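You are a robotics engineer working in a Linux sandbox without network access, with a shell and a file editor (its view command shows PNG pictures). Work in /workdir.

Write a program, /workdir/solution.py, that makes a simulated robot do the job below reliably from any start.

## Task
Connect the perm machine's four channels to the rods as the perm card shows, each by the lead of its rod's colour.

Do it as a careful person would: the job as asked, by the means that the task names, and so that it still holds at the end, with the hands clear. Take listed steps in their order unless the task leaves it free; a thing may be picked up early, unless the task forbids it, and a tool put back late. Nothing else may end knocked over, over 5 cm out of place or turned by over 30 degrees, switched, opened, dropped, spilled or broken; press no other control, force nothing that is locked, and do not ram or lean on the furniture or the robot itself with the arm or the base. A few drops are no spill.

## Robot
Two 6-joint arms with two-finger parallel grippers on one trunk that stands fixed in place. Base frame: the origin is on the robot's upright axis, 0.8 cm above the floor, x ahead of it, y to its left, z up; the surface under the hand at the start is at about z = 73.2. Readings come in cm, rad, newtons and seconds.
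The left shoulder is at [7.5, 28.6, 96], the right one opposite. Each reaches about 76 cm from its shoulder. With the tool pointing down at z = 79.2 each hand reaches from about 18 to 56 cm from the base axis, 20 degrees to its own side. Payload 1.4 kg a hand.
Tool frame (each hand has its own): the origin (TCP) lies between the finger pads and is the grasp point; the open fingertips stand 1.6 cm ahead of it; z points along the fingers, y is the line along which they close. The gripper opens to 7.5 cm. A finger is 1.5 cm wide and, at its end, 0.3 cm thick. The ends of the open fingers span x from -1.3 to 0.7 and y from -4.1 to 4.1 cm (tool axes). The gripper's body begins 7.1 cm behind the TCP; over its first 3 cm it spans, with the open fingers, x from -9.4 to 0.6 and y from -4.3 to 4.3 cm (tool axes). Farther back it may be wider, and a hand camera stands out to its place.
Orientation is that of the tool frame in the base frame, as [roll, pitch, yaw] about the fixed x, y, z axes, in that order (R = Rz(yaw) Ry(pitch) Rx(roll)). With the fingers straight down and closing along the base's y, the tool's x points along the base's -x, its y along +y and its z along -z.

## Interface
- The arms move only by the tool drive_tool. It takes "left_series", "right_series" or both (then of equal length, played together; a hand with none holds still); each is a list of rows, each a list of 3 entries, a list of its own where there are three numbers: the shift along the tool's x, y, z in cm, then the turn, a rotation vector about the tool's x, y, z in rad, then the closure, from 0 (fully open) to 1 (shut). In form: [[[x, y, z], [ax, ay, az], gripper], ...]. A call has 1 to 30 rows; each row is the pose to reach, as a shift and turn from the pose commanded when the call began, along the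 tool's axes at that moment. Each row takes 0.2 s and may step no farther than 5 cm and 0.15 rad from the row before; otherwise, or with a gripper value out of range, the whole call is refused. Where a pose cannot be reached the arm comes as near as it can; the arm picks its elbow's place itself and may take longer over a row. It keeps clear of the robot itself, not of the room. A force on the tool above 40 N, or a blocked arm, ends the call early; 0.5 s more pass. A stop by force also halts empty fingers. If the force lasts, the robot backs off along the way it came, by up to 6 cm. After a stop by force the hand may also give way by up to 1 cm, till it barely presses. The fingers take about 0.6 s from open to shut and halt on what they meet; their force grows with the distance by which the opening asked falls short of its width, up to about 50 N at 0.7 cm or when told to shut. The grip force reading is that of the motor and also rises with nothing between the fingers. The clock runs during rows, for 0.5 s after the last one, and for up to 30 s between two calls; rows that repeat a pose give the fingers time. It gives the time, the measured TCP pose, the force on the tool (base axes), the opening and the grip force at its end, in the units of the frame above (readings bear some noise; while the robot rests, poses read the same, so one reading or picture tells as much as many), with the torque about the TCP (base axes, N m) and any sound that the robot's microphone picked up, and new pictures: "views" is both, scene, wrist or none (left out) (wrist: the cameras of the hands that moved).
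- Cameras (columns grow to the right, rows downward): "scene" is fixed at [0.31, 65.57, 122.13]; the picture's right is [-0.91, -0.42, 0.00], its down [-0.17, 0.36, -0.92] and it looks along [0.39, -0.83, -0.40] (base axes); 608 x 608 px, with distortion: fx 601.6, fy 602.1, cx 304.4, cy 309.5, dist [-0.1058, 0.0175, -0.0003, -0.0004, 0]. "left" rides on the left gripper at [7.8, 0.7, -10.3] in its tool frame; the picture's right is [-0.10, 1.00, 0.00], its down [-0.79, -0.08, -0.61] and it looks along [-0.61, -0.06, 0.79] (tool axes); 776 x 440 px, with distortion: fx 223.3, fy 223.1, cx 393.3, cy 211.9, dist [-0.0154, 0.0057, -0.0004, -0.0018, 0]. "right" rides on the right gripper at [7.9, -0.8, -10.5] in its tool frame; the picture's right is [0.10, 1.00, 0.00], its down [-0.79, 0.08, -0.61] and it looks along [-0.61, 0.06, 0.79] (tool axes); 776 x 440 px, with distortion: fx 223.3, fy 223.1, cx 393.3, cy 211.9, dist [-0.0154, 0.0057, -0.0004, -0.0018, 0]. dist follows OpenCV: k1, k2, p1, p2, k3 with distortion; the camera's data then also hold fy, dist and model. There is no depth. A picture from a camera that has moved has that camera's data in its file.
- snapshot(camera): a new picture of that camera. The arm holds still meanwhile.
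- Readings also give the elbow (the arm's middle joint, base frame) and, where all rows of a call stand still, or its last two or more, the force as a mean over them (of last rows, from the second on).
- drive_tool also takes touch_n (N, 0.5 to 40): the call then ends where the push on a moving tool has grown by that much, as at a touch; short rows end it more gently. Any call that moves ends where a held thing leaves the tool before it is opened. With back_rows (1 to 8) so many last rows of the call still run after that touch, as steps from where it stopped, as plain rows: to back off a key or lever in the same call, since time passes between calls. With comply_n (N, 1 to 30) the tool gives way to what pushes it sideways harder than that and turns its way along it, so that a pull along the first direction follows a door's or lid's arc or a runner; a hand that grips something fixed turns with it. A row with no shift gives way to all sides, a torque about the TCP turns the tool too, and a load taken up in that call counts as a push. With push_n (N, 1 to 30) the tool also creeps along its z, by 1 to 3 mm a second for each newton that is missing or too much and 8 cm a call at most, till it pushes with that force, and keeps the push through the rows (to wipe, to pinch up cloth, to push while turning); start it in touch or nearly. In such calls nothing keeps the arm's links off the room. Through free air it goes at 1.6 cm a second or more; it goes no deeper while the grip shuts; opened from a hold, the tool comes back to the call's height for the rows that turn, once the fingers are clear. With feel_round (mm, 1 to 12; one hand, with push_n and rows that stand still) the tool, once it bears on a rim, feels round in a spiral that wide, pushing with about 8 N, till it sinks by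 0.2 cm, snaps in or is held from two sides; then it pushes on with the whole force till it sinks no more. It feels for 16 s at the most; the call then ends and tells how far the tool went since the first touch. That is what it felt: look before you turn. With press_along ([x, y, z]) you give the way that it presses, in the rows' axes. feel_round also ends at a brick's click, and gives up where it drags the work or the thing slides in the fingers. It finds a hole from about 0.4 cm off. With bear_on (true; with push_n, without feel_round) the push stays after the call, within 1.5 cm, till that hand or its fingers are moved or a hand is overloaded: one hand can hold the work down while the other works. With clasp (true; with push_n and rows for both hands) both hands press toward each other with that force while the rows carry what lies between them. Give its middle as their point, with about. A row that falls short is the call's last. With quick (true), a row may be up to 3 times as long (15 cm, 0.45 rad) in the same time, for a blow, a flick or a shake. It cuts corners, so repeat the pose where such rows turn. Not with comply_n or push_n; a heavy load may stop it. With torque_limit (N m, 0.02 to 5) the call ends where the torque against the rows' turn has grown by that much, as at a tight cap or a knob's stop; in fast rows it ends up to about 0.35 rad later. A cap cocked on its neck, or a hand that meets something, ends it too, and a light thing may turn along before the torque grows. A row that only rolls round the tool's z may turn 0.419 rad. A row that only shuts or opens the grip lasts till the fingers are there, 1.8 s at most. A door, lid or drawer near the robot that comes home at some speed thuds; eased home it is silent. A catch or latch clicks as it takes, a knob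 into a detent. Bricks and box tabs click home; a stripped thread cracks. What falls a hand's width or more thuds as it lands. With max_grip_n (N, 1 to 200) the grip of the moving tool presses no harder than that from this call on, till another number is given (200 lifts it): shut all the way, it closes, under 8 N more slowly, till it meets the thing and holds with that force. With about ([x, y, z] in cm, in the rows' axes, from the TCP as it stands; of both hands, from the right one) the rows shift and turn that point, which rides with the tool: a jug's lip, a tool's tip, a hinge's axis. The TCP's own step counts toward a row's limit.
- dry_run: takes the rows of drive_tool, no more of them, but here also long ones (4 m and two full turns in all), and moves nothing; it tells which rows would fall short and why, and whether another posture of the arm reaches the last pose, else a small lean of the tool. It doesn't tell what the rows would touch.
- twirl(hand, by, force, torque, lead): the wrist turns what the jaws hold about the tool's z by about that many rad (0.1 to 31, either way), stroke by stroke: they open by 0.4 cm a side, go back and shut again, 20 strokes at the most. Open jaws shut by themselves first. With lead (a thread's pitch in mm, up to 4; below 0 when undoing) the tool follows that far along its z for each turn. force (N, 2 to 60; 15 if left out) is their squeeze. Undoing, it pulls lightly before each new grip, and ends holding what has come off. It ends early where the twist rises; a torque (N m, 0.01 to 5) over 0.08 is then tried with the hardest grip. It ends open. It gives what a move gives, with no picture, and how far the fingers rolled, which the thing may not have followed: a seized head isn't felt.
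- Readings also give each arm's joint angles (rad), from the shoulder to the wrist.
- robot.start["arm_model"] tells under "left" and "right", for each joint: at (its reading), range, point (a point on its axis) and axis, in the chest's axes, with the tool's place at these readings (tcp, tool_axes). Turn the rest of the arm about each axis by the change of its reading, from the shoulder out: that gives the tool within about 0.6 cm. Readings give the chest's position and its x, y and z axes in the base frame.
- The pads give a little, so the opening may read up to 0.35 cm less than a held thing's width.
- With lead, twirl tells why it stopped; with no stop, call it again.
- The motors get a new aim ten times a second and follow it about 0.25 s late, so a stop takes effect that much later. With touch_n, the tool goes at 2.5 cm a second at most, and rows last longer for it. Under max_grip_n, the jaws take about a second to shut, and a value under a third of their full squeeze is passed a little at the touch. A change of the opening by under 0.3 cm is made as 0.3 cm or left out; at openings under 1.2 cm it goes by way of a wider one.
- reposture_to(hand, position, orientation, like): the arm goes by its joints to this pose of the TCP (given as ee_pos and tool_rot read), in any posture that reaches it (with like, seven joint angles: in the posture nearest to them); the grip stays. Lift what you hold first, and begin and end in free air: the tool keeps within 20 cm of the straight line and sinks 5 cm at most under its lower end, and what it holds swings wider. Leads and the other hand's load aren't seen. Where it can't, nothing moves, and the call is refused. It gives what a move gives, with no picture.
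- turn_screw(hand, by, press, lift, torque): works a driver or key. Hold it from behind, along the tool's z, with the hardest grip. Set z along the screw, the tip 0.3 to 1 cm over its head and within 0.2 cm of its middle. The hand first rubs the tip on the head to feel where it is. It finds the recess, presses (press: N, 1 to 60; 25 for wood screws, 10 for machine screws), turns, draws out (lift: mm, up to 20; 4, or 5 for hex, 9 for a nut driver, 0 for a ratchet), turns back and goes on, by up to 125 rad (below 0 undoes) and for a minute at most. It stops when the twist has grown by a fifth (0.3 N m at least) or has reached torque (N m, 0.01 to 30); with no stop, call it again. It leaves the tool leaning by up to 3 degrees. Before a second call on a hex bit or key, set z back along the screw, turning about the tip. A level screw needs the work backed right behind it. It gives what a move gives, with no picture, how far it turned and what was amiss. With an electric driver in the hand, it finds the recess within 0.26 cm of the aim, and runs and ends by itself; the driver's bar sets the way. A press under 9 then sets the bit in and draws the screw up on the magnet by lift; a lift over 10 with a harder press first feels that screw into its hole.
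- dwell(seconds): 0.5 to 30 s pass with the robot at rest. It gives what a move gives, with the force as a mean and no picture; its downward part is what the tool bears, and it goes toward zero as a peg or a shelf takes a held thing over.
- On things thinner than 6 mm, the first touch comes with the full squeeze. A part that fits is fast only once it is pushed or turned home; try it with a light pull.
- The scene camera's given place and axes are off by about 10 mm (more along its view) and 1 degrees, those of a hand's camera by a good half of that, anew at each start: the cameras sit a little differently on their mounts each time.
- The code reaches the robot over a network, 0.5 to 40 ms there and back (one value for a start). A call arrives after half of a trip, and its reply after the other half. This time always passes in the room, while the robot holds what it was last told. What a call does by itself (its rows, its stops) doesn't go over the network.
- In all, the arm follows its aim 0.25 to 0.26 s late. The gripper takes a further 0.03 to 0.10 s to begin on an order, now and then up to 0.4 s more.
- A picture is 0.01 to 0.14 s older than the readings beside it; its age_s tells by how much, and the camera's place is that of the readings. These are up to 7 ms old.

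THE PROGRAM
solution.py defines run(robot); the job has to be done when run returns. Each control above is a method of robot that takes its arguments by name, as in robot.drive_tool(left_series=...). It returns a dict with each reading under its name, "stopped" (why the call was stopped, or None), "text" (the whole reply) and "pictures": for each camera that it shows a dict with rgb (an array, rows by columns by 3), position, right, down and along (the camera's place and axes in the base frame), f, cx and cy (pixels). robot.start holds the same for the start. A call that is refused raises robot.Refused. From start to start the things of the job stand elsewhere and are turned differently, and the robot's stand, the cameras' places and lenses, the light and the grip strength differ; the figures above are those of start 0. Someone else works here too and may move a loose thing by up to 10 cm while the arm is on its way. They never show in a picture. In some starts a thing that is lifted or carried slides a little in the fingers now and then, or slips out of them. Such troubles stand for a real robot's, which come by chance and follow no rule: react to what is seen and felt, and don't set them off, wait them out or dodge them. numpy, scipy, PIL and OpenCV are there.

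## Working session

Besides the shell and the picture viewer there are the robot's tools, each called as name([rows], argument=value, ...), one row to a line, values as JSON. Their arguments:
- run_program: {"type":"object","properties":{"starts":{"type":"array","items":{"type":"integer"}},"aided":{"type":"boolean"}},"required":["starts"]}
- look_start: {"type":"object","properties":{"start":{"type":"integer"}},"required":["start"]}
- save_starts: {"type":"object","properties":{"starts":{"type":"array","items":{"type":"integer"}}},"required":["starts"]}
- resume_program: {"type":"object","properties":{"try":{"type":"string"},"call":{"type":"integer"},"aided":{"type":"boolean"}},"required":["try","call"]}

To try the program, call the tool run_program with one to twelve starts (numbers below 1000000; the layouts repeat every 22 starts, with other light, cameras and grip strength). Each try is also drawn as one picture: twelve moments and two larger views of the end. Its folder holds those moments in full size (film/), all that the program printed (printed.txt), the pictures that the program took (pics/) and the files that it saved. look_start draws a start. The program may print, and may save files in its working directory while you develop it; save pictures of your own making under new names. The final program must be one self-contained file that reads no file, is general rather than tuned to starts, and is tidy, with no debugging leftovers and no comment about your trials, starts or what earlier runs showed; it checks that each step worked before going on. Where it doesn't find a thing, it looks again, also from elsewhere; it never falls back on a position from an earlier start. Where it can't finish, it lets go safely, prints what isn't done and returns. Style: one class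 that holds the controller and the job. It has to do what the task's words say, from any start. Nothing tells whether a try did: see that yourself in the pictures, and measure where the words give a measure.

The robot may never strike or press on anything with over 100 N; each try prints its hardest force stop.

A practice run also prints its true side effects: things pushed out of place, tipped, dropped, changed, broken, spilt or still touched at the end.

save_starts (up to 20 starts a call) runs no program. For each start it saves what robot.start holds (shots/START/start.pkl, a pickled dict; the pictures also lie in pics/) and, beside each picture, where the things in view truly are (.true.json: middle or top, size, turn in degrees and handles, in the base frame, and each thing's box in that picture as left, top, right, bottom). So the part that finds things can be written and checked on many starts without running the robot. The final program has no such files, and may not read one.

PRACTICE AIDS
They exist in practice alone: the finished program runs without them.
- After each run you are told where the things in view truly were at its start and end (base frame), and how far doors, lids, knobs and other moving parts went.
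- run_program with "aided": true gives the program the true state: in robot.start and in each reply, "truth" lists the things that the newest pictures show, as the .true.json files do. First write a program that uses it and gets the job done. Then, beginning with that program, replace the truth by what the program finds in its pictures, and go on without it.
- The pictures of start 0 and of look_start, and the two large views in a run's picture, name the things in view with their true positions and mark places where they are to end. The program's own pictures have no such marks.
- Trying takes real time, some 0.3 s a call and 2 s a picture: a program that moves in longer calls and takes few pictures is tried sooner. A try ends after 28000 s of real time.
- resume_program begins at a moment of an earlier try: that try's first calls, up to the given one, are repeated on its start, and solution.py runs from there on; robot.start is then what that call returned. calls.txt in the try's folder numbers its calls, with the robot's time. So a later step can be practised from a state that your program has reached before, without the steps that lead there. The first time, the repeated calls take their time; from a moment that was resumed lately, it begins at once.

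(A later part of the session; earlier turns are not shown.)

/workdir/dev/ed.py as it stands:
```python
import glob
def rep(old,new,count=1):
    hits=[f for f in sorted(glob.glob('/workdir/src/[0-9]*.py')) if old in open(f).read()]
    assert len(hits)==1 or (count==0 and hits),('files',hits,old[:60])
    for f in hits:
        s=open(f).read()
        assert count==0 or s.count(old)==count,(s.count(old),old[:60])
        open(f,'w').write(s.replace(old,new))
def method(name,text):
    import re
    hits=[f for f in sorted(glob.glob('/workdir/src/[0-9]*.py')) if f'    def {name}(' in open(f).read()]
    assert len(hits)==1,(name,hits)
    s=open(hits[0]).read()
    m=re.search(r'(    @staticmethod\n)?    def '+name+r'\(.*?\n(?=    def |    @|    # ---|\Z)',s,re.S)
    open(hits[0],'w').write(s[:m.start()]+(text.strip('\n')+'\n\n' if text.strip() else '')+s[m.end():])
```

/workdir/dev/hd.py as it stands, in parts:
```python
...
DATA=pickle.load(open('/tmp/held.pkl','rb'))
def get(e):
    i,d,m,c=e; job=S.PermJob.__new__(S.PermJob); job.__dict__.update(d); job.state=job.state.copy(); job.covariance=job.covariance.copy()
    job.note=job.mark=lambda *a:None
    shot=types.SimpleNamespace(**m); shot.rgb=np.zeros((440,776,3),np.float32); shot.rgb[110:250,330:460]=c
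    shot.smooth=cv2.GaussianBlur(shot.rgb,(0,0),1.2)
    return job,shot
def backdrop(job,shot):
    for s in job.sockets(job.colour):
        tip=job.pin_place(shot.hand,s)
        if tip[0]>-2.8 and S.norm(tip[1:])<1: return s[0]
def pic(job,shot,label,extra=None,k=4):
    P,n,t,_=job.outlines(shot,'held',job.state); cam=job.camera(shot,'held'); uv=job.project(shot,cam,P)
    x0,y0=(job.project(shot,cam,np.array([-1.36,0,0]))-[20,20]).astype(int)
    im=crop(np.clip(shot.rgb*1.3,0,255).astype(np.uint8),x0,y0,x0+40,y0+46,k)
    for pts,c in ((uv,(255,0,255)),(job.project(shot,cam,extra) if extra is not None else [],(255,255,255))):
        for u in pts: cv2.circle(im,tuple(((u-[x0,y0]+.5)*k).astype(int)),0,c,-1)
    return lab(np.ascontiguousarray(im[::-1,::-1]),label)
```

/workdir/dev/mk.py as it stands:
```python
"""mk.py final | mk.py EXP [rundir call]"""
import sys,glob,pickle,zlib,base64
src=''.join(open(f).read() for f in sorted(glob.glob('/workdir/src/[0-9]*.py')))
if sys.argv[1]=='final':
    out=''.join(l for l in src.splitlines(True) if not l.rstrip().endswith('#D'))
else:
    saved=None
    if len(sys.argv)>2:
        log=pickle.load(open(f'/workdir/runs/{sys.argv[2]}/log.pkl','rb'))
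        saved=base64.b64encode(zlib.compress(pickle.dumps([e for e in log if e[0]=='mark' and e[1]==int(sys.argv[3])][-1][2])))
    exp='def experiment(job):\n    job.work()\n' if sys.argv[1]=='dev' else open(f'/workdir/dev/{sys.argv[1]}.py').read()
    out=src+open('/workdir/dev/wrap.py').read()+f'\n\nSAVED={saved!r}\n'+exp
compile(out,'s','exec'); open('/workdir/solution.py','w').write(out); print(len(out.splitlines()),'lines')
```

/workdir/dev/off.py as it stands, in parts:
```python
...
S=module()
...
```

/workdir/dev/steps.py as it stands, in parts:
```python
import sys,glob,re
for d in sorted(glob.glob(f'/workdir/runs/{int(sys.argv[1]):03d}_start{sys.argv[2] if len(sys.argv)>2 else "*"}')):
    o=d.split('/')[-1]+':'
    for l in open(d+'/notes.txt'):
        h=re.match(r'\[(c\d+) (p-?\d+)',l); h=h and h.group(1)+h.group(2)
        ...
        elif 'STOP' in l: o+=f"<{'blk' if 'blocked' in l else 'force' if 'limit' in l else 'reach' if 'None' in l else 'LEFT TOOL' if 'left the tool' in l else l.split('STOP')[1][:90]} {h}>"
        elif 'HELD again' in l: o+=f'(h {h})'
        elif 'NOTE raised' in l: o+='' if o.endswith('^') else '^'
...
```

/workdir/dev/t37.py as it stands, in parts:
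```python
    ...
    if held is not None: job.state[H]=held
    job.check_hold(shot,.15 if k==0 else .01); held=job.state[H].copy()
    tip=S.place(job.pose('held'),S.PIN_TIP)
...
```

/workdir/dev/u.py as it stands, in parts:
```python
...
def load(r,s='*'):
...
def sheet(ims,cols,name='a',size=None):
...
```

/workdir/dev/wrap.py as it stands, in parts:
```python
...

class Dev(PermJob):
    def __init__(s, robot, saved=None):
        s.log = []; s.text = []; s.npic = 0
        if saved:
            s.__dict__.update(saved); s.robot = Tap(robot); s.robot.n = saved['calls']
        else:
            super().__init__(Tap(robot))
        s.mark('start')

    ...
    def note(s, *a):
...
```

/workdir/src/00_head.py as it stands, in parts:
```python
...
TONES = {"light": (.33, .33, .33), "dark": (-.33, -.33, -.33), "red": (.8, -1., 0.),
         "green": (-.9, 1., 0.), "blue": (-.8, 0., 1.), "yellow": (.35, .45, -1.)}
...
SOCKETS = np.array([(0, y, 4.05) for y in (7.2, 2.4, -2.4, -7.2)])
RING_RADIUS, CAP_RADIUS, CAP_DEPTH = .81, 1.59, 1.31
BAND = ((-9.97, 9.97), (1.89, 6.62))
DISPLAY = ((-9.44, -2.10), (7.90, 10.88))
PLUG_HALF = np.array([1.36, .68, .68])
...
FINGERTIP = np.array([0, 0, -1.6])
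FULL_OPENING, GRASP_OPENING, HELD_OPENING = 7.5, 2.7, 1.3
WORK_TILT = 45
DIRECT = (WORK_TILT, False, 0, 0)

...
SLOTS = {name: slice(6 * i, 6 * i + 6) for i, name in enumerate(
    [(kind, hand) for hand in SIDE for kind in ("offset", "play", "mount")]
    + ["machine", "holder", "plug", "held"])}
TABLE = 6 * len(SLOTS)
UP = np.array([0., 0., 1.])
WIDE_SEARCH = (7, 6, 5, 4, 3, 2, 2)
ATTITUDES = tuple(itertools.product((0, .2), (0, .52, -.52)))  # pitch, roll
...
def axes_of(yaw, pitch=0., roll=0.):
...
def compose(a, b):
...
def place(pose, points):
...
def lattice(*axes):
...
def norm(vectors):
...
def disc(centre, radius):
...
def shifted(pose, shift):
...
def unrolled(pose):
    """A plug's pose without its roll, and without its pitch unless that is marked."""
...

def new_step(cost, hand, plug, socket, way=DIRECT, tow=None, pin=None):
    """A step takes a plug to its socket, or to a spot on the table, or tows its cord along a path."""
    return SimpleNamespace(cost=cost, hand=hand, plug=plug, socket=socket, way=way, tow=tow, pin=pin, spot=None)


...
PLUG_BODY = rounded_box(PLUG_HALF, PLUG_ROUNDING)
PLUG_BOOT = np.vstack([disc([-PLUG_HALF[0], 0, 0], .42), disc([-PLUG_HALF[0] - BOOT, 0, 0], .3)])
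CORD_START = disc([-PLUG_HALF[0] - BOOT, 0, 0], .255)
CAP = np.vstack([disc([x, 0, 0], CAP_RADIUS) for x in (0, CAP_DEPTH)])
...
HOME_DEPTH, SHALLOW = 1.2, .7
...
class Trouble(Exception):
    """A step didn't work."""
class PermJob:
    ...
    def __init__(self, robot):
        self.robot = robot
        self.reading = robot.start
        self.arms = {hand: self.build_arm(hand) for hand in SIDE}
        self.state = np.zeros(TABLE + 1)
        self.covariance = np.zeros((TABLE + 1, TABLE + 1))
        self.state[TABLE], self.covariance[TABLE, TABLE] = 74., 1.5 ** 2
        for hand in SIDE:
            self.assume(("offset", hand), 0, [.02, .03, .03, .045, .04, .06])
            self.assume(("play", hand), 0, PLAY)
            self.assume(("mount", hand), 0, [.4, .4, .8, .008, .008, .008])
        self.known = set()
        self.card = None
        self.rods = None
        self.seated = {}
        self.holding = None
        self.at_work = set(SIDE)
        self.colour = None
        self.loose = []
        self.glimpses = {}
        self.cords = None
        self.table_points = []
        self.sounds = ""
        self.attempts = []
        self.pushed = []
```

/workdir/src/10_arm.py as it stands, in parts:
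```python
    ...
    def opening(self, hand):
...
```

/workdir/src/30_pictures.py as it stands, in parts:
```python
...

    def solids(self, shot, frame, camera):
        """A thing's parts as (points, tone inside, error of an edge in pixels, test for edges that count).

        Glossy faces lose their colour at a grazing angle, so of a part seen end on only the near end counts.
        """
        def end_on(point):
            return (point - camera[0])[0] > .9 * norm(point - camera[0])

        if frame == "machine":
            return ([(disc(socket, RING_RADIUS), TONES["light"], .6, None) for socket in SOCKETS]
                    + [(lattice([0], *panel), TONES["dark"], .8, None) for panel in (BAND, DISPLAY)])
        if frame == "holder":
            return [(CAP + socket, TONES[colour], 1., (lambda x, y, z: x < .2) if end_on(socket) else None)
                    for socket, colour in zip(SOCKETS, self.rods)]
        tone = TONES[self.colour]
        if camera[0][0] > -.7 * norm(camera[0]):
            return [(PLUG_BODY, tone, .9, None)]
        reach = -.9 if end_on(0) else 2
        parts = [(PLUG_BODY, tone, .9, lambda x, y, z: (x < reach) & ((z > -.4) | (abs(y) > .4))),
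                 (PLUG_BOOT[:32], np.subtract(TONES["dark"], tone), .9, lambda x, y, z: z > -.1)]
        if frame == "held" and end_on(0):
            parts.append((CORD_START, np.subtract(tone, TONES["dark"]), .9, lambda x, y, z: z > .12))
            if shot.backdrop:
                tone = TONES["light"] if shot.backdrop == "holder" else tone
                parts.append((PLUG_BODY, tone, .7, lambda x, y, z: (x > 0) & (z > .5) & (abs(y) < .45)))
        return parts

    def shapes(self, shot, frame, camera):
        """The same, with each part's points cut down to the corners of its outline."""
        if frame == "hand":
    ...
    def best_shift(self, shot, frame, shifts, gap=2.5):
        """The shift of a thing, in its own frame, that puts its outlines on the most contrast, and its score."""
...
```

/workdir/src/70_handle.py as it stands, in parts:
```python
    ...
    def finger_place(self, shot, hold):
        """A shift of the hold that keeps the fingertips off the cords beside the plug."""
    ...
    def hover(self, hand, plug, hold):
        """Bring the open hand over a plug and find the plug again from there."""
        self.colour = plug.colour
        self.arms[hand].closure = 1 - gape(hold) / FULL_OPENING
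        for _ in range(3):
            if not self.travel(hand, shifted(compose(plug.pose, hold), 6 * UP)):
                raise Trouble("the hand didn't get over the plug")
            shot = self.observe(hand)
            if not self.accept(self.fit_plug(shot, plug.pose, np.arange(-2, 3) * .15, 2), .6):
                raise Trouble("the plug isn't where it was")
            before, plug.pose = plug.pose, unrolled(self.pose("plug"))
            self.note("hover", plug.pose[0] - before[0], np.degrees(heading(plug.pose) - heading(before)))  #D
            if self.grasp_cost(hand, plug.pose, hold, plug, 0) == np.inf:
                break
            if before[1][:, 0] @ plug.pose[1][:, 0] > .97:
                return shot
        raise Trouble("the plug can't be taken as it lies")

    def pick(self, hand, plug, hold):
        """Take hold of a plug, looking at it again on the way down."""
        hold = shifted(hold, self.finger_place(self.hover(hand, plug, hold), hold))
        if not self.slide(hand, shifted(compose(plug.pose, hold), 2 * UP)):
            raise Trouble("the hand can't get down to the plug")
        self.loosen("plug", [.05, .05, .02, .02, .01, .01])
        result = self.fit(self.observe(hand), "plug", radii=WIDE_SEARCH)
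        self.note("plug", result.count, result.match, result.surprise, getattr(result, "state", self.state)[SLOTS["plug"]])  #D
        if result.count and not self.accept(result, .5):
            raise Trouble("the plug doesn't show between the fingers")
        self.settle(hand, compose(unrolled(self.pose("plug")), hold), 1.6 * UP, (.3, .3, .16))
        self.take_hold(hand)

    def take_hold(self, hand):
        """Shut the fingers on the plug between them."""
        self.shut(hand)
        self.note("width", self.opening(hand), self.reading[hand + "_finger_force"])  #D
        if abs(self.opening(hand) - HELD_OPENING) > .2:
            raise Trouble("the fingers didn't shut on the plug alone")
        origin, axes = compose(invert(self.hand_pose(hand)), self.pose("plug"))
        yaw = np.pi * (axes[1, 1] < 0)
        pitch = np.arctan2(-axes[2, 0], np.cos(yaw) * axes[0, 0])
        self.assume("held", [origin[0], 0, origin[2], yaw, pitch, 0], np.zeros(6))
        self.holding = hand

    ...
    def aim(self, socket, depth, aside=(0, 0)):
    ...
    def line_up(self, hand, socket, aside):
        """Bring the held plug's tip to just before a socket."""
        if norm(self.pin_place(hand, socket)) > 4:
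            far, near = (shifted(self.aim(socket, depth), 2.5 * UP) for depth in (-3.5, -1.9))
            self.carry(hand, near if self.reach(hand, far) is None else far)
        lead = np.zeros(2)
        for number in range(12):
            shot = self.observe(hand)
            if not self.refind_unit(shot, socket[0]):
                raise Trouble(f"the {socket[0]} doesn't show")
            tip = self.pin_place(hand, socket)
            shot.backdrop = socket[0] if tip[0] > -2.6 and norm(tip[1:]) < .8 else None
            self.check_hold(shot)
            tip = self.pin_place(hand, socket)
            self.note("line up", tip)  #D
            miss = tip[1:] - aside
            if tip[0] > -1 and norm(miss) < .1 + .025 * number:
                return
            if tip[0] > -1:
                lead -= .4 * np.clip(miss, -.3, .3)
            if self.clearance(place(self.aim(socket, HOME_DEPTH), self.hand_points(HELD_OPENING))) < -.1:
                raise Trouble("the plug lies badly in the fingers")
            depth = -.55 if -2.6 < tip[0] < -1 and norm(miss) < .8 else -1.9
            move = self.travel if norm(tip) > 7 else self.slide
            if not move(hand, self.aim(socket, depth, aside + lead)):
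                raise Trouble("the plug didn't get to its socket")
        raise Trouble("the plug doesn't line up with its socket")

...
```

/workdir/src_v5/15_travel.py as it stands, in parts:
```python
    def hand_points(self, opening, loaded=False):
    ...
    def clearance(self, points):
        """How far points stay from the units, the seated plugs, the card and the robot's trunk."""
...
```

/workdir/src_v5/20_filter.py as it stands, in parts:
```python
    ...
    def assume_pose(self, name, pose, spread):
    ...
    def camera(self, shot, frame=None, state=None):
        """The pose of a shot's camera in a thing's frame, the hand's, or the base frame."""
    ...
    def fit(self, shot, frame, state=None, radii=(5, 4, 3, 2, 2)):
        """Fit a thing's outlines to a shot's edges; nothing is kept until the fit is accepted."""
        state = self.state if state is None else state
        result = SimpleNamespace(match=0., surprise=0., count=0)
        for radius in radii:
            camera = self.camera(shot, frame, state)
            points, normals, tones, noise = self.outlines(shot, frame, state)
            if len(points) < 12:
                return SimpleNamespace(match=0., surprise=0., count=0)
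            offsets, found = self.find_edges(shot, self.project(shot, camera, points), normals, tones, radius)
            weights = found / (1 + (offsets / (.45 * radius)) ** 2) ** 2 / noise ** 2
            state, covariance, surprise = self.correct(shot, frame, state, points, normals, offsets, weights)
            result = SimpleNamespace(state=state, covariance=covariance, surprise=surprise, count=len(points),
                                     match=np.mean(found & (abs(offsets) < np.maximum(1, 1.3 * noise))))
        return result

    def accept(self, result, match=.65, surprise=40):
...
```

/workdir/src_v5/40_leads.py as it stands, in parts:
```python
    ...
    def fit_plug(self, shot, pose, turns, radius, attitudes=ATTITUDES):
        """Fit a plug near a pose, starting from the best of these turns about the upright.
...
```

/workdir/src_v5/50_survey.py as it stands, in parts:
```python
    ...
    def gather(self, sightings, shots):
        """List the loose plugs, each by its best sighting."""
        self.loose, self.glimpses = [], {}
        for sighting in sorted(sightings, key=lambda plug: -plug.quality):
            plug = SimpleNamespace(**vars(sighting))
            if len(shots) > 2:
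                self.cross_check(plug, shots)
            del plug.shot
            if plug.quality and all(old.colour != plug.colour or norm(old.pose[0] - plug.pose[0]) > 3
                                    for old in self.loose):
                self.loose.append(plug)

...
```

View /workdir/v/a.png

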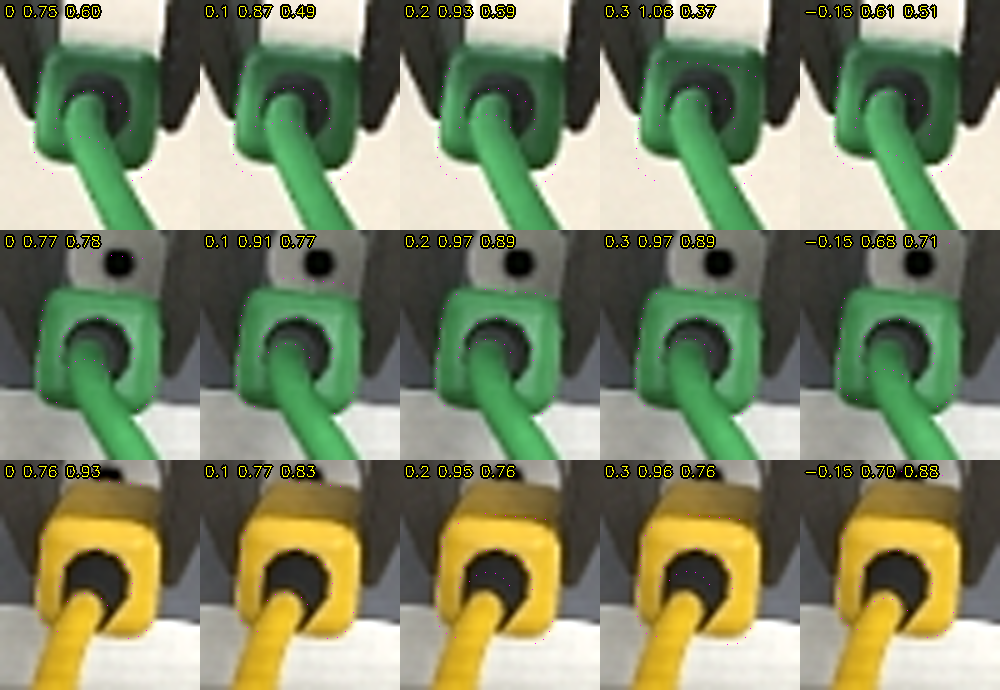

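```bash
cd /workdir/dev; python - <<'E'
from ed import *
rep('''np.subtract(tone, TONES["dark"]), .9, lambda x, y, z: z > .12''','''np.subtract(tone, TONES["dark"]), .6, lambda x, y, z: z > .12''')
rep("(PLUG_BODY, tone, .7, lambda","(PLUG_BODY, tone, .55, lambda")
rep('''            result = SimpleNamespace(state=state, covariance=covariance, surprise=surprise, count=len(points),
                                     match=np.mean(found & (abs(offsets) < np.maximum(1, 1.3 * noise))))
''','''            hits = found & (abs(offsets) < np.maximum(1, 1.3 * noise))
            result = SimpleNamespace(state=state, covariance=covariance, surprise=surprise, count=len(points),
                                     match=np.average(hits, weights=noise ** -2))
''')
method('check_hold','''
    def fit_hold(self, shot, pose, spread, radii):
        """Fit the held plug from a pose that is in doubt along the plug, across it, in pitch and in roll."""
        slot, (along, across, pitch, roll) = SLOTS["held"], spread
        self.assume_pose("held", pose, [0, 0, 0, .015, pitch, roll])
        axes = axes_of(*self.state[slot][3:5])
        self.covariance[slot, slot][:3, :3] = axes @ np.diag(np.square([along, .05, across])) @ axes.T
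        return self.fit(shot, "held", radii=radii)

    def check_hold(self, shot, doubt=.01):
        """Measure how the plug lies in the fingers; it has slid or swung far only if that fits clearly better."""
        if shot.opening < HELD_OPENING - .4:
            self.holding = None
            raise Trouble("the plug slipped out of the fingers")
        *origin, yaw, pitch, _ = self.state[SLOTS["held"]]
        edgewise = shot.opening > HELD_OPENING + .25
        pose = np.array(origin), axes_of(np.pi * (np.cos(yaw) < 0), pitch)
        guesses = [(0, (doubt, doubt + .1, .04 + doubt / 5), NEAR_SEARCH), (0, (.2, .5, .12), WIDE_SEARCH)]
        guesses += [(swing, (.15, .25, .06), NEAR_SEARCH) for swing in (.2, -.2, .4) if shot.backdrop]
        results, back = [], PLUG_HALF * [-1, 0, 0]
        for swing, spread, radii in guesses:
            axes = axes_of(0, swing, np.pi / 4 * edgewise)
            result = self.fit_hold(shot, compose(pose, (back - axes @ back, axes)),
                                   (*spread, .2 if edgewise else .015), radii)
            self.note("held" if not results else f"HELD again {swing}", result.count, result.match, result.surprise, getattr(result, "state", self.state)[SLOTS["held"]], shot.opening)  #D
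            result.match = (result.match - .1 * bool(results)) * (result.surprise < 16)
            results.append(result)
            if result.match > .8:
                break
        if not self.accept(max(results, key=lambda result: result.match), .5):
            self.assume_pose("held", pose, np.zeros(6))
''')
rep("WIDE_SEARCH = (7, 6, 5, 4, 3, 2, 2)","NEAR_SEARCH, WIDE_SEARCH = (4, 3, 2, 2), (7, 6, 5, 4, 3, 2, 2)  # pixels")
E
python t37.py new
```

```text
pitch sd [0.02 0.02 0.03 0.03 0.03 0.03] tip vs last [ 0.06  0.03  0.   -0.    0.    0.  ] [0.13 0.11 0.03 0.04 0.03 0.  ] match [0.91 0.89 0.92 0.95 0.94 0.94] wide [0.12 0.14 0.07 0.03 0.02 0.03]
6 027_start101 False [0.76 0.76 0.76 0.76 0.76 0.76] [0.76 0.77 0.76 0.76 0.76 0.76] -0.01
11 027_start109 False [0.75 0.75 0.75 0.75 0.74 0.75] [0.73 0.73 0.75 0.75 0.75 0.75] 0.0
44 /027_start72 False [0.76 0.76 0.74 0.77 0.72 0.74] [0.79 0.78 0.75 0.78 0.73 0.75] -0.02
45 /027_start72 True [0.75 0.74 0.78 0.75 0.73 0.77] [0.74 0.74 0.77 0.73 0.74 0.77] 0.14
102 032_start314 True [0.75 0.76 0.75 0.72 0.71 0.74] [0.76 0.78 0.75 0.77 0.77 0.75] -0.19
115 032_start318 False [0.74 0.72 0.72 0.73 0.72 0.72] [0.74 0.74 0.75 0.75 0.75 0.76] -0.05
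173 032_start329 False [0.77 0.78 0.76 0.76 0.76 0.77] [0.66 0.71 0.97 0.97 0.96 0.96] -0.87
```

```bash
cd /workdir/dev; python - <<'E'
from ed import *
rep('''        if not self.accept(max(results, key=lambda result: result.match), .5):
''','''        if max(results, key=lambda result: result.match) is not results[0]: self.note("REFIT", max(results, key=lambda result: result.match).match)  #D
        if not self.accept(max(results, key=lambda result: result.match), .5):
''')
E
sed -i "s/elif 'HELD again' in l/elif 'REFIT' in l/" steps.py
cat > t39.py <<'E'
from hd import *
H=S.SLOTS['held']; ref=np.load('/tmp/new.npy')
for dz,dx,dp in ((.4,0,0),(-.4,0,0),(0,0,.15),(0,0,-.15),(0,0,.3),(0,0,-.3),(0,.4,0),(.3,0,.2),(.3,0,-.2)):
  err=[]
  for n,(name,ok,seq) in list(enumerate(DATA))[::3]:
    held=None
    for k in (1,2,3):
        job,shot=get(seq[k]); shot.backdrop=backdrop(job,shot)
        if held is None: job.assume_pose('held',S.compose(job.pose('held'),(np.array([dx,0,dz]),S.axes_of(0,dp))),np.zeros(6))
        else: job.state[H]=held
        job.check_hold(shot); held=job.state[H].copy()
    tip=S.place(job.pose('held'),S.PIN_TIP); err.append((tip[0]+tip[2])*.707-ref[n,3,1])
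  err=abs(np.array(err)); print(dz,dx,dp,'>.15:',(err>.15).mean().round(2),'>.3:',(err>.3).mean().round(2))
E
python t39.py
```

```text
0.4 0 0 >.15: 0.12 >.3: 0.1
-0.4 0 0 >.15: 0.05 >.3: 0.02
0 0 0.15 >.15: 0.02 >.3: 0.02
0 0 -0.15 >.15: 0.02 >.3: 0.0
0 0 0.3 >.15: 0.93 >.3: 0.92
0 0 -0.3 >.15: 0.17 >.3: 0.1
0 0.4 0 >.15: 0.02 >.3: 0.0
0.3 0 0.2 >.15: 0.92 >.3: 0.66
0.3 0 -0.2 >.15: 0.0 >.3: 0.0
```

```bash
cd /workdir/dev; python - <<'E'
from ed import *
method('fit_hold','''
    def fit_hold(self, shot, pose, along, across, pitch, slides):
        """Fit the held plug from a pose with these doubts, starting from the best of some slides across it."""
        slot, edgewise = SLOTS["held"], shot.opening > HELD_OPENING + .25
        self.assume_pose("held", (pose[0], pose[1] @ axes_of(0, 0, np.pi / 4 * edgewise)),
                         [0, 0, 0, .015, pitch, .2 if edgewise else .015])
        self.covariance[slot, slot][:3, :3] = pose[1] @ np.diag(np.square([along, .05, across])) @ pose[1].T
        axes = self.pose("held")[1]
        self.state[slot][:3] += axes @ self.best_shift(shot, "held", np.outer(slides, pose[1][:, 2] @ axes), 1.5)[0]
        return self.fit(shot, "held", radii=(4, 3, 2, 2))
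''')
method('check_hold','''
    def check_hold(self, shot, doubt=.01):
        """Measure how the plug lies in the fingers; it has slid or swung far only if that fits clearly better."""
        if shot.opening < HELD_OPENING - .4:
            self.holding = None
            raise Trouble("the plug slipped out of the fingers")
        *origin, yaw, pitch, _ = self.state[SLOTS["held"]]
        poses = [(np.array(origin), axes_of(np.pi * (np.cos(yaw) < 0), pitch + swing))
                 for swing in ((0, .18, -.18, .36, -.36) if shot.backdrop else (0,))]
        best = self.fit_hold(shot, poses[0], doubt, doubt + .1, .04 + doubt / 5, [0])
        self.note("held", best.count, best.match, best.surprise, getattr(best, "state", self.state)[SLOTS["held"]], shot.opening)  #D
        if best.match < .8:
            slid = max((self.fit_hold(shot, pose, .2, .15, .06, np.arange(-8, 9) / 10) for pose in poses),
                       key=lambda result: result.match)
            best = slid if slid.match > best.match + .1 else best
            if best is slid: self.note("REFIT", best.count, best.match, best.surprise, best.state[SLOTS["held"]])  #D
        if not self.accept(best, .5):
            self.assume_pose("held", poses[0], np.zeros(6))
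''')
rep("NEAR_SEARCH, WIDE_SEARCH = (4, 3, 2, 2), (7, 6, 5, 4, 3, 2, 2)  # pixels","WIDE_SEARCH = (7, 6, 5, 4, 3, 2, 2)  # pixels")
E
python t37.py new; python t39.py
```

```text
pitch sd [0.02 0.02 0.03 0.03 0.03 0.03] tip vs last [ 0.05  0.02 -0.   -0.01  0.    0.  ] [0.11 0.09 0.06 0.06 0.03 0.  ] match [0.91 0.89 0.92 0.95 0.94 0.94] wide [0.01 0.   0.02 0.   0.01 0.01]
6 027_start101 False [0.76 0.76 0.76 0.76 0.76 0.76] [0.76 0.77 0.76 0.76 0.76 0.76] -0.01
11 027_start109 False [0.75 0.75 0.75 0.75 0.74 0.75] [0.73 0.73 0.75 0.75 0.75 0.75] 0.0
19 027_start131 True [0.76 0.75 0.72 0.76 0.73 0.77] [0.77 0.76 0.91 0.9  0.74 0.77] -0.68
44 /027_start72 False [0.76 0.76 0.74 0.77 0.72 0.74] [0.79 0.78 0.75 0.78 0.73 0.75] -0.02
102 032_start314 True [0.75 0.76 0.75 0.72 0.71 0.74] [0.76 0.78 0.75 0.77 0.77 0.75] -0.19
115 032_start318 False [0.74 0.72 0.72 0.73 0.72 0.72] [0.74 0.74 0.75 0.75 0.75 0.76] -0.05
173 032_start329 False [0.77 0.78 0.76 0.76 0.76 0.77] [0.8  0.84 0.97 0.97 0.96 0.96] -0.88
0.4 0 0 >.15: 0.02 >.3: 0.0
-0.4 0 0 >.15: 0.02 >.3: 0.0
0 0 0.15 >.15: 0.05 >.3: 0.05
0 0 -0.15 >.15: 0.03 >.3: 0.02
0 0 0.3 >.15: 0.05 >.3: 0.03
0 0 -0.3 >.15: 0.05 >.3: 0.05
0 0.4 0 >.15: 0.0 >.3: 0.0
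0.3 0 0.2 >.15: 0.08 >.3: 0.08
0.3 0 -0.2 >.15: 0.05 >.3: 0.05
```

```bash
cd /workdir/dev; cat > t38.py <<'E'
from hd import *
H=S.SLOTS['held']; ims=[]; ref=np.load('/tmp/new.npy')
bad=[(n,k) for n in range(len(DATA)) for k in (2,3) if ref[n,k,2]<.8]
for n,k in bad:
    job,shot=get(DATA[n][2][k]); shot.backdrop=backdrop(job,shot); p=job.pose('held'); ms=[]
    for sw in (.18,-.18,0):
        r=job.fit_hold(shot,(p[0],p[1]@S.axes_of(0,sw)),.2,.15,.06,np.arange(-8,9)/10); ms+=[r.state[H][4],r.match]
    job.state=r.state
    ims.append(pic(job,shot,f'{n} {k} {r.match:.2f}',k=4)); print(n,k,shot.backdrop,ref[n,k,2].round(2),np.array(ms))
sheet(ims,7,'a')
E
python t38.py
```

```text
19 2 machine 0.69 [0.9  0.83 0.64 0.58 0.73 0.87]
27 2 machine 0.7 [0.9  0.74 0.64 0.53 0.76 0.75]
42 2 machine 0.79 [0.87 0.8  0.63 0.57 0.77 0.84]
44 3 machine 0.79 [1.06 0.49 0.77 0.81 0.86 0.72]
45 2 machine 0.75 [0.89 0.73 0.59 0.66 0.78 0.75]
45 3 machine 0.77 [0.92 0.75 0.57 0.68 0.75 0.77]
81 2 machine 0.75 [0.92 0.71 0.56 0.73 0.77 0.75]
103 2 machine 0.75 [0.84 0.88 0.59 0.57 0.79 0.74]
108 2 machine 0.72 [0.94 0.74 0.55 0.69 0.75 0.72]
144 2 machine 0.77 [0.91 0.74 0.6  0.6  0.76 0.77]
151 3 machine 0.76 [0.89 0.77 0.53 0.69 0.74 0.76]
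152 3 machine 0.79 [0.91 0.65 0.69 0.59 0.75 0.8 ]
156 3 machine 0.76 [0.87 0.79 0.58 0.53 0.77 0.78]
157 2 machine 0.79 [0.9  0.73 0.55 0.48 0.75 0.79]
166 2 machine 0.7 [0.93 0.65 0.56 0.74 0.76 0.77]
167 2 machine 0.77 [0.88 0.74 0.62 0.66 0.87 0.77]
173 2 machine 0.65 [0.97 0.92 0.74 0.67 0.76 0.67]
```

View /workdir/v/a.png

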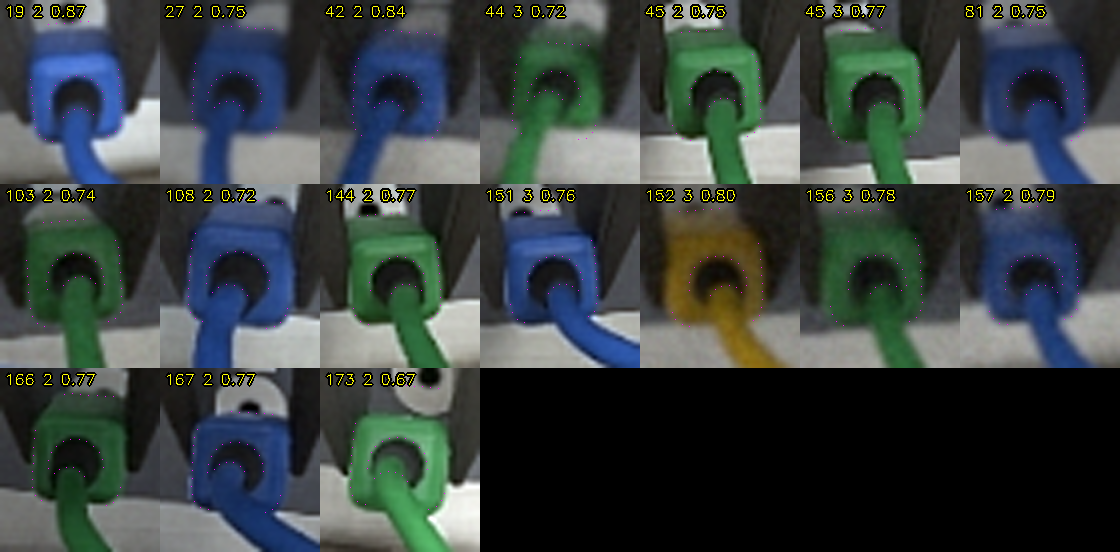

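```bash
cd /workdir/dev; python - <<'E'
from ed import *
rep('''np.subtract(tone, TONES["dark"]), .6, lambda''','''np.subtract(tone, TONES["dark"]), .45, lambda''')
rep('''            slid = max((self.fit_hold(shot, pose, .2, .15, .06, np.arange(-8, 9) / 10) for pose in poses),
                       key=lambda result: result.match)
            best = slid if slid.match > best.match + .1 else best
            if best is slid: self.note(''','''            results = [best] + [self.fit_hold(shot, pose, .2, .15, .06, np.arange(-8, 9) / 10) for pose in poses]
            best = results[np.argmax([result.match - cost for result, cost in zip(results, (0, .08, .15, .15, .2, .2))])]
            if best is not results[0]: self.note(''')
E
python t37.py new; python t39.py
```

```text
pitch sd [0.02 0.02 0.03 0.03 0.03 0.03] tip vs last [ 0.04  0.02  0.   -0.    0.    0.  ] [0.1  0.08 0.03 0.04 0.03 0.  ] match [0.92 0.89 0.92 0.94 0.94 0.93] wide [0.01 0.   0.01 0.   0.   0.01]
6 027_start101 False [0.76 0.76 0.76 0.76 0.76 0.76] [0.76 0.77 0.76 0.76 0.76 0.76] -0.01
11 027_start109 False [0.75 0.75 0.75 0.75 0.74 0.75] [0.73 0.73 0.75 0.75 0.75 0.75] 0.0
44 /027_start72 False [0.76 0.76 0.74 0.77 0.72 0.74] [0.79 0.78 0.76 0.78 0.73 0.75] -0.03
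102 032_start314 True [0.75 0.76 0.75 0.72 0.71 0.74] [0.77 0.78 0.75 0.77 0.77 0.75] -0.19
115 032_start318 False [0.74 0.72 0.72 0.73 0.72 0.72] [0.74 0.75 0.76 0.76 0.77 0.76] -0.12
173 032_start329 False [0.77 0.78 0.76 0.76 0.76 0.77] [0.83 0.89 0.96 0.97 0.96 0.96] -0.88
0.4 0 0 >.15: 0.0 >.3: 0.0
-0.4 0 0 >.15: 0.0 >.3: 0.0
0 0 0.15 >.15: 0.07 >.3: 0.07
0 0 -0.15 >.15: 0.02 >.3: 0.0
0 0 0.3 >.15: 0.1 >.3: 0.1
0 0 -0.3 >.15: 0.08 >.3: 0.08
0 0.4 0 >.15: 0.0 >.3: 0.0
0.3 0 0.2 >.15: 0.08 >.3: 0.08
0.3 0 -0.2 >.15: 0.02 >.3: 0.02
```

```bash
cd /workdir/dev; python - <<'E'
from ed import *
method('fit_hold','''
    def fit_hold(self, shot, pose, along, across, pitch, slides):
        """Fit the held plug from a pose with these doubts, starting from the best of some slides across it."""
        slot, axes = SLOTS["held"], pose[1]
        self.assume_pose("held", pose, [0, 0, 0, .015, pitch, .2 if shot.opening > EDGEWISE else .015])
        self.covariance[slot, slot][:3, :3] = axes @ np.diag(np.square([along, .05, across])) @ axes.T
        self.state[slot][:3] += axes @ self.best_shift(shot, "held", lattice([0], [0], slides), 1.5)[0]
        return self.fit(shot, "held", radii=(4, 3, 2, 2))
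''')
method('check_hold','''
    def check_hold(self, shot, doubt=.01):
        """Measure how the plug lies in the fingers; it has slid or swung far only if that fits clearly better."""
        if shot.opening < HELD_OPENING - .4:
            self.holding = None
            raise Trouble("the plug slipped out of the fingers")
        *origin, yaw, pitch, _ = self.state[SLOTS["held"]]
        poses = [(np.array(origin), axes_of(np.pi * (np.cos(yaw) < 0), pitch + swing))
                 for swing in ((0, .18, -.18, .36, -.36) if shot.backdrop else (0,))]
        results = [self.fit_hold(shot, poses[0], doubt, doubt + .1, .04 + doubt / 5, [0])]
        if results[0].match < .8:
            results += [self.fit_hold(shot, pose, .2, .15, .06, np.arange(-8, 9) / 10) for pose in poses]
        best = np.argmax([result.match - cost for result, cost in zip(results, (0, .08, .15, .15, .2, .2))])
        if not self.accept(results[best], .5):
            self.assume_pose("held", poses[0], np.zeros(6))
        self.note("REFIT" if best else "held", results[best].count, results[best].match, results[0].match, self.state[SLOTS["held"]], shot.opening)  #D
        self.state[SLOTS["held"]][5] = 0  # the pin is round
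''')
method('solids','''
    def solids(self, shot, frame, camera):
        """A thing's parts as (points, tone inside, error of an edge in pixels, test for edges that count).

        Glossy faces lose their colour at a grazing angle, so of a part seen end on only the near end counts.
        """
        def end_on(point):
            return (point - camera[0])[0] > .9 * norm(point - camera[0])

        if frame == "machine":
            return ([(disc(socket, RING_RADIUS), TONES["light"], .6, None) for socket in SOCKETS]
                    + [(lattice([0], *panel), TONES["dark"], .8, None) for panel in (BAND, DISPLAY)])
        if frame == "holder":
            return [(CAP + socket, TONES[colour], 1., (lambda x, y, z: x < .2) if end_on(socket) else None)
                    for socket, colour in zip(SOCKETS, self.rods)]
        tone, contrast = TONES[self.colour], np.subtract(TONES[self.colour], TONES["dark"])
        body = PLUG_BODY @ axes_of(0, 0, np.pi / 4 * (frame == "held" and shot.opening > EDGEWISE))
        if camera[0][0] > -.7 * norm(camera[0]):
            return [(body, tone, .9, None)]
        reach = -.9 if end_on(0) else 2
        parts = [(body, tone, .9, lambda x, y, z: (x < reach) & ((z > -.4) | (abs(y) > .4))),
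                 (PLUG_BOOT[:32], -contrast, .9, lambda x, y, z: z > -.1)]
        if frame == "held" and end_on(0):
            parts.append((CORD_START, contrast, .45, lambda x, y, z: z > .12))
            if shot.backdrop:
                tone = TONES["light"] if shot.backdrop == "holder" else tone
                parts.append((body, tone, .55, lambda x, y, z: (x > 0) & (z > .5) & (abs(y) < .45)))
        return parts
''')
rep("FULL_OPENING, GRASP_OPENING, HELD_OPENING = 7.5, 2.7, 1.3\n","FULL_OPENING, GRASP_OPENING, HELD_OPENING = 7.5, 2.7, 1.3\nEDGEWISE = 1.5  # from this opening on a plug is held by its edges\n")
rep('''        if abs(self.opening(hand) - HELD_OPENING) > .2:
''','''        rolled = abs(self.state[SLOTS["plug"]][5]) > .2
        if not HELD_OPENING - .2 < self.opening(hand) < EDGEWISE + .5 * rolled:
''')
rep("self.fit_plug(shot, plug.pose, np.arange(-2, 3) * .15, 2)","self.fit_plug(shot, plug.pose, np.arange(-4, 5) * .15, 2)")
rep('''            before, plug.pose = plug.pose, unrolled(self.pose("plug"))
''','''            before, plug.pose, self.seen_close = plug.pose, unrolled(self.pose("plug")), plug
''')
rep('''        hold = shifted(hold, self.finger_place(self.hover(hand, plug, hold), hold))
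''','''        hold = shifted(hold, self.finger_place(self.hover(hand, plug, hold), hold))
        self.seen_close = None
''')
rep('''        self.glimpses = {}
        self.cords''','''        self.glimpses = {}
        self.seen_close = None
        self.cords''')
rep('''            del plug.shot
''','''            del plug.shot
            if self.seen_close and same_plug(plug, self.seen_close):
                plug.pose = self.seen_close.pose
''')
rep('''            if plug.quality and all(old.colour != plug.colour or norm(old.pose[0] - plug.pose[0]) > 3
                                    for old in self.loose):
''','''            if plug.quality and not any(same_plug(plug, old) for old in self.loose):
''')
rep('''def new_step(''','''def same_plug(a, b):
    return a.colour == b.colour and norm(a.pose[0] - b.pose[0]) < 3


def new_step(''')
rep('''            if self.clearance(place(self.aim(socket, HOME_DEPTH), self.hand_points(HELD_OPENING))) < -.1:
''','''            at_home = place(self.aim(socket, HOME_DEPTH), self.hand_points(HELD_OPENING))
            if self.clearance(at_home) < -.1 or at_home[:, 2].min() < self.state[TABLE] + 1:
''')
E
python t37.py new | head -1; grep -n "MARK step" ../runs/032_start329/notes.txt | tr '\n' ' '; python mk.py dev 032_start329 555
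```

```text
pitch sd [0.02 0.02 0.03 0.03 0.03 0.03] tip vs last [ 0.04  0.02  0.   -0.    0.    0.  ] [0.1  0.08 0.03 0.04 0.03 0.  ] match [0.92 0.89 0.92 0.94 0.94 0.93] wide [0. 0. 0. 0. 0. 0.]
2:[c28 p12 67s] MARK step 12:[c54 p21 126s] MARK step 46:[c117 p42 266s] MARK step 56:[c139 p46 323s] MARK step 65:[c169 p57 394s] MARK step 108:[c239 p83 540s] MARK step 125:[c271 p92 615s] MARK step 134:[c291 p96 660s] MARK step 146:[c316 p103 712s] MARK step 175:[c348 p113 771s] MARK step 212:[c385 p125 839s] MARK step 223:[c402 p128 870s] MARK step 240:[c431 p137 930s] MARK step 269:[c463 p147 986s] MARK step 310:[c508 p163 1057s] MARK step 359:[c555 p180 1132s] MARK step 431:[c631 p203 1266s] MARK step 443:[c648 p210 1305s] MARK step 455:[c667 p217 1351s] MARK step 467:[c686 p224 1398s] MARK step 480:[c705 p231 1445s] MARK step 497:[c733 p240 1505s] MARK step 534:[c772 p253 1570s] MARK step 573:[c812 p265 1639s] MARK step 578:[c819 p267 1658s] MARK step 590:[c837 p274 1701s] MARK step 603:[c856 p281 1746s] MARK step 622:[c885 p289 1801s] MARK step 635:[c903 p296 1841s] MARK step 650:[c924 p305 1887s] MARK step 1922 lines
```

```bash
cd /workdir/dev; python - <<'E'
from ed import *
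rep('''        self.colour = plug.colour
        self.arms[hand].closure = 1 - gape''','''        self.colour, self.seen_close = plug.colour, None
        self.arms[hand].closure = 1 - gape''')
E
sed -i 's/^class Dev(PermJob):/class Dev(PermJob):\n    seen_close = None\n/' wrap.py; python mk.py dev 032_start329 812
```

```text
1924 lines
```

resume_program(try="032_start329", call=812)

```text
start 329: the program ran to its end; ended at 1840 s after 93 calls; force stops 0; side effects: none; picture: runs/033_start329/film.png
truly, at the start (base frame, cm): red lead middle [39.1, 1.7, 73.6]; red plug middle [41.5, 24.8, 74.0], turned 174.0 degrees; red plug middle [36.0, -21.4, 74.0], turned 171.0 degrees; blue lead middle [39.2, -11.6, 73.6]; blue plug middle [39.0, 11.0, 74.0], turned -164.0 degrees; blue plug middle [36.7, -34.6, 74.0], turned 177.0 degrees; yellow lead middle [42.8, -8.8, 73.6]; yellow plug middle [43.7, 14.4, 74.0], turned 177.0 degrees; yellow plug middle [41.6, -32.1, 74.0], turned 177.0 degrees; green lead middle [55.1, -3.3, 73.6]; green plug middle [47.4, -25.3, 74.0], turned 162.0 degrees; perm rod holder middle [58.9, -21.9, 76.7], turned -96.0 degrees; perm machine middle [58.7, 2.1, 79.3], turned -97.0 degrees
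truly, at the end (base frame, cm): red lead middle [39.8, -12.1, 75.3]; red plug middle [52.1, -7.5, 77.5], turned 85.0 degrees; red plug middle [52.0, -19.0, 77.5], turned -95.0 degrees; blue lead middle [43.0, -7.7, 75.1]; blue plug middle [53.1, 6.8, 77.5], turned 86.0 degrees; blue plug middle [51.6, -23.7, 77.5], turned -96.0 degrees; yellow lead middle [41.2, -14.7, 75.3]; yellow plug middle [52.5, -2.8, 77.5], turned 85.0 degrees; yellow plug middle [51.1, -28.5, 77.5], turned -96.0 degrees; green lead middle [48.8, -0.4, 75.4]; green plug middle [52.8, 2.0, 77.6], turned 86.0 degrees; green plug middle [52.5, -14.2, 77.5], turned -96.0 degrees
The green lead: the plug can't be taken as it lies.
Done: the four channels are connected to the rods as the card shows.
seated 8 steps 25 ssssssss [1.27 1.2  1.24 1.29 1.31 1.25 1.22 1.34]
```

```bash
cd /workdir; grep -v "depth (\|pursue\|finger place\|MARK\|] press" runs/033*/notes.txt | cut -c1-150 | head -70
```

```text
[c844 p14 1712s] scan 1 g(45.9,11.0,-72) ['machine', 'holder']
[c844 p14 1712s] STEP ('green', 'left', (0, False, 0, 0)) ('machine', 1) 3.68 [45.89 10.99 73.71] (array([39.92,  9.06, 73.7 ]), -80)
[c847 p15 1722s] hover [-0.49 -1.06 -0.04] 28.65
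[c847 p15 1722s] TROUBLE the plug can't be taken as it lies
[c862 p21 1756s] scan 4 g(45.4,9.9,-43) ['machine', 'holder']
[c862 p21 1756s] STEP ('green', 'left', (45, False, 0, 0)) ('machine', 1) 3.90 [45.41  9.93 73.67] None
[c865 p22 1766s] hover [ 0.27 -0.09  0.42] -10.00
[c867 p23 1770s] hover [-0.02  0.07 -0.2 ] 5.81
[c869 p24 1772s] plug 30 1.00 2.22 [45.63  9.96  0.96 -0.84  0.32 -0.12]
[c870 p24 1774s] settle [-0.04  0.03  0.03]
[c874 p24 1780s] width 1.31 55.10
[c876 p25 1782s] held 33 0.86 0.86 [-0.15 -0.03 -1.51 -0.01  0.81  0.  ] 1.31
[c878 p26 1787s] held 33 0.96 0.96 [-0.15 -0.02 -1.51 -0.01  0.82  0.  ] 1.31
[c878 p26 1787s] line up [-3.82  0.09  2.32]
[c880 p27 1790s] held 39 0.76 0.76 [-0.15 -0.03 -1.51 -0.01  0.81  0.  ] 1.30
[c880 p27 1790s] line up [-2.27  0.16 -0.3 ]
[c882 p28 1792s] held 39 0.97 0.97 [-0.18 -0.03 -1.54 -0.01  0.83  0.  ] 1.30
[c882 p28 1792s] line up [-0.64 -0.01 -0.23]
[c884 p29 1794s] held 39 0.94 0.94 [-0.17 -0.03 -1.53 -0.01  0.83  0.  ] 1.30
[c884 p29 1794s] line up [-2.14  0.04 -0.32]
[c886 p30 1796s] held 39 0.97 0.97 [-0.18 -0.03 -1.54 -0.01  0.83 -0.  ] 1.30
[c886 p30 1796s] line up [-0.52 -0.07  0.06]
[c889 p31 1801s] held 39 0.97 0.97 [-0.18 -0.03 -1.54 -0.01  0.83 -0.  ] 1.30
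[c889 p31 1801s] gauge [ 0.32 -0.03  0.08] unit [52.92 -2.31 -0.18] [-6.72  0.96  0.07] F [-5.6, 3.1, 0.9]
[c892 p32 1807s] held 39 0.93 0.93 [-0.17 -0.03 -1.53 -0.01  0.82  0.  ] 1.30
[c892 p32 1807s] gauge [ 0.96 -0.04  0.1 ] unit [52.96 -2.19 -0.26] [-6.6   1.08  0.08] F [-10.9, 4.8, 1.7]
[c893 p32 1811s] SOUND {'heard': 'snap'}
[c894 p33 1811s] held 39 0.99 0.99 [-0.17 -0.03 -1.53 -0.01  0.82  0.  ] 1.30
[c894 p33 1811s] gauge [ 1.38 -0.04  0.11] unit [52.93 -2.09 -0.35] [-6.47  1.28  0.14] F [-13.4, 3.4, 1.0]
```

```bash
cd /workdir/dev; python mk.py e_one 032_start329 385
```

```text
1930 lines
```

resume_program(try="032_start329", call=385)

```text
start 329: the program ran to its end; ended at 904 s after 37 calls; force stops 0; side effects: none; picture: runs/034_start329/film.png
truly, at the start (base frame, cm): red lead middle [39.1, 1.7, 73.6]; red plug middle [41.5, 24.8, 74.0], turned 174.0 degrees; red plug middle [36.0, -21.4, 74.0], turned 171.0 degrees; blue lead middle [39.2, -11.6, 73.6]; blue plug middle [39.0, 11.0, 74.0], turned -164.0 degrees; blue plug middle [36.7, -34.6, 74.0], turned 177.0 degrees; yellow lead middle [42.8, -8.8, 73.6]; yellow plug middle [43.7, 14.4, 74.0], turned 177.0 degrees; yellow plug middle [41.6, -32.1, 74.0], turned 177.0 degrees; green lead middle [55.1, -3.3, 73.6]; green plug middle [47.4, -25.3, 74.0], turned 162.0 degrees; perm rod holder middle [58.9, -21.9, 76.7], turned -96.0 degrees; perm machine middle [58.7, 2.1, 79.3], turned -97.0 degrees
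truly, at the end (base frame, cm): red lead middle [39.0, 1.7, 73.6]; red plug middle [41.5, 24.8, 74.0], turned 174.0 degrees; red plug middle [36.0, -21.4, 74.0], turned 171.0 degrees; blue lead middle [42.9, -7.6, 74.4]; blue plug middle [53.0, 8.3, 77.5], turned 78.0 degrees; blue plug middle [37.0, -29.5, 74.0], turned 178.0 degrees; yellow lead middle [42.8, -8.4, 73.6]; yellow plug middle [43.7, 14.9, 74.0], turned 178.0 degrees; yellow plug middle [41.6, -31.7, 74.0], turned 178.0 degrees; green lead middle [48.0, -1.2, 74.6]; green plug middle [52.1, 3.6, 77.6], turned 78.0 degrees; green plug middle [52.5, -14.2, 77.5], turned -95.0 degrees; perm machine middle [58.7, -0.3, 79.2], turned -102.0 degrees; perm rod holder middle [59.0, -22.0, 76.7], turned -96.0 degrees; perm card middle [84.4, -20.6, 86.6], turned -97.0 degrees
```

```bash
cd /workdir; grep -v "depth (\|pursue\|finger place\|MARK\|] press" runs/034*/notes.txt | cut -c1-130 | head -40; cd dev; python mk.py e_one 032_start329 555
```

```text
[c387 p0 844s] scan 1 r(34.3,-22.3,-103) b(34.9,-30.4,-95) y(39.4,-32.9,-94) y(43.5,13.1,87) g(43.9,20.1,81) r(41.7,23.3,82) ['mac
[c387 p0 844s] STEP ('green', 'right', (45, False, 0, 0)) ('machine', 1) 2.18 [43.93 20.13 73.62] None
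[c389 p1 851s] hover [-0.32 -0.37  0.27] -2.04
[c391 p2 853s] plug 28 0.89 0.64 [43.6  19.71  0.92  1.38 -0.03  0.91]
[c392 p2 856s] settle [-0.07 -0.01 -0.07]
[c396 p2 861s] width 1.31 54.20
[c398 p3 863s] REFIT 36 0.81 0.62 [ 0.31  0.01 -1.59 -0.    0.82  0.  ] 1.31
[c401 p4 871s] held 36 1.00 1.00 [ 0.28  0.   -1.61 -0.01  0.84  0.  ] 1.31
[c401 p4 871s] line up [-3.54  0.12  2.34]
[c403 p5 874s] REFIT 42 0.93 0.62 [ 0.17  0.   -1.75  0.    0.92 -0.  ] 1.30
[c403 p5 874s] line up [-2.17  0.08 -0.49]
[c405 p6 876s] held 42 0.79 0.79 [ 0.18  0.   -1.74 -0.    0.91  0.  ] 1.30
[c405 p6 876s] line up [-0.78  0.05 -0.18]
[c407 p7 878s] held 42 0.80 0.80 [ 0.2   0.   -1.73 -0.    0.91  0.  ] 1.30
[c407 p7 878s] line up [-2.15 -0.1  -0.61]
[c409 p8 880s] held 42 0.85 0.85 [ 0.23  0.   -1.71 -0.    0.89 -0.  ] 1.30
[c409 p8 880s] line up [-0.67 -0.03  0.12]
[c412 p9 886s] held 42 0.79 0.79 [ 0.19  0.   -1.74 -0.    0.91  0.  ] 1.30
[c412 p9 886s] gauge [-0.09  0.01 -0.2 ] unit [51.99 -1.14  0.11] [-14.78   0.72  -0.12] F [0.6, 6.6, -1.2]
[c415 p10 892s] held 42 0.97 0.97 [ 0.2   0.   -1.73 -0.    0.91  0.  ] 1.30
[c415 p10 892s] gauge [0.88 0.   0.13] unit [51.91 -1.36  0.05] [-14.96   0.9   -0.37] F [-3.4, 7.6, -3.1]
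[c416 p10 895s] SOUND {'heard': 'snap'}
[c417 p11 895s] held 42 0.99 0.99 [ 0.19  0.   -1.74 -0.    0.91  0.  ] 1.30
[c417 p11 895s] gauge [ 1.29 -0.    0.09] unit [51.89 -1.55  0.05] [-15.09   1.    -0.61] F [-7.6, 6.7, -3.4]
1930 lines
```

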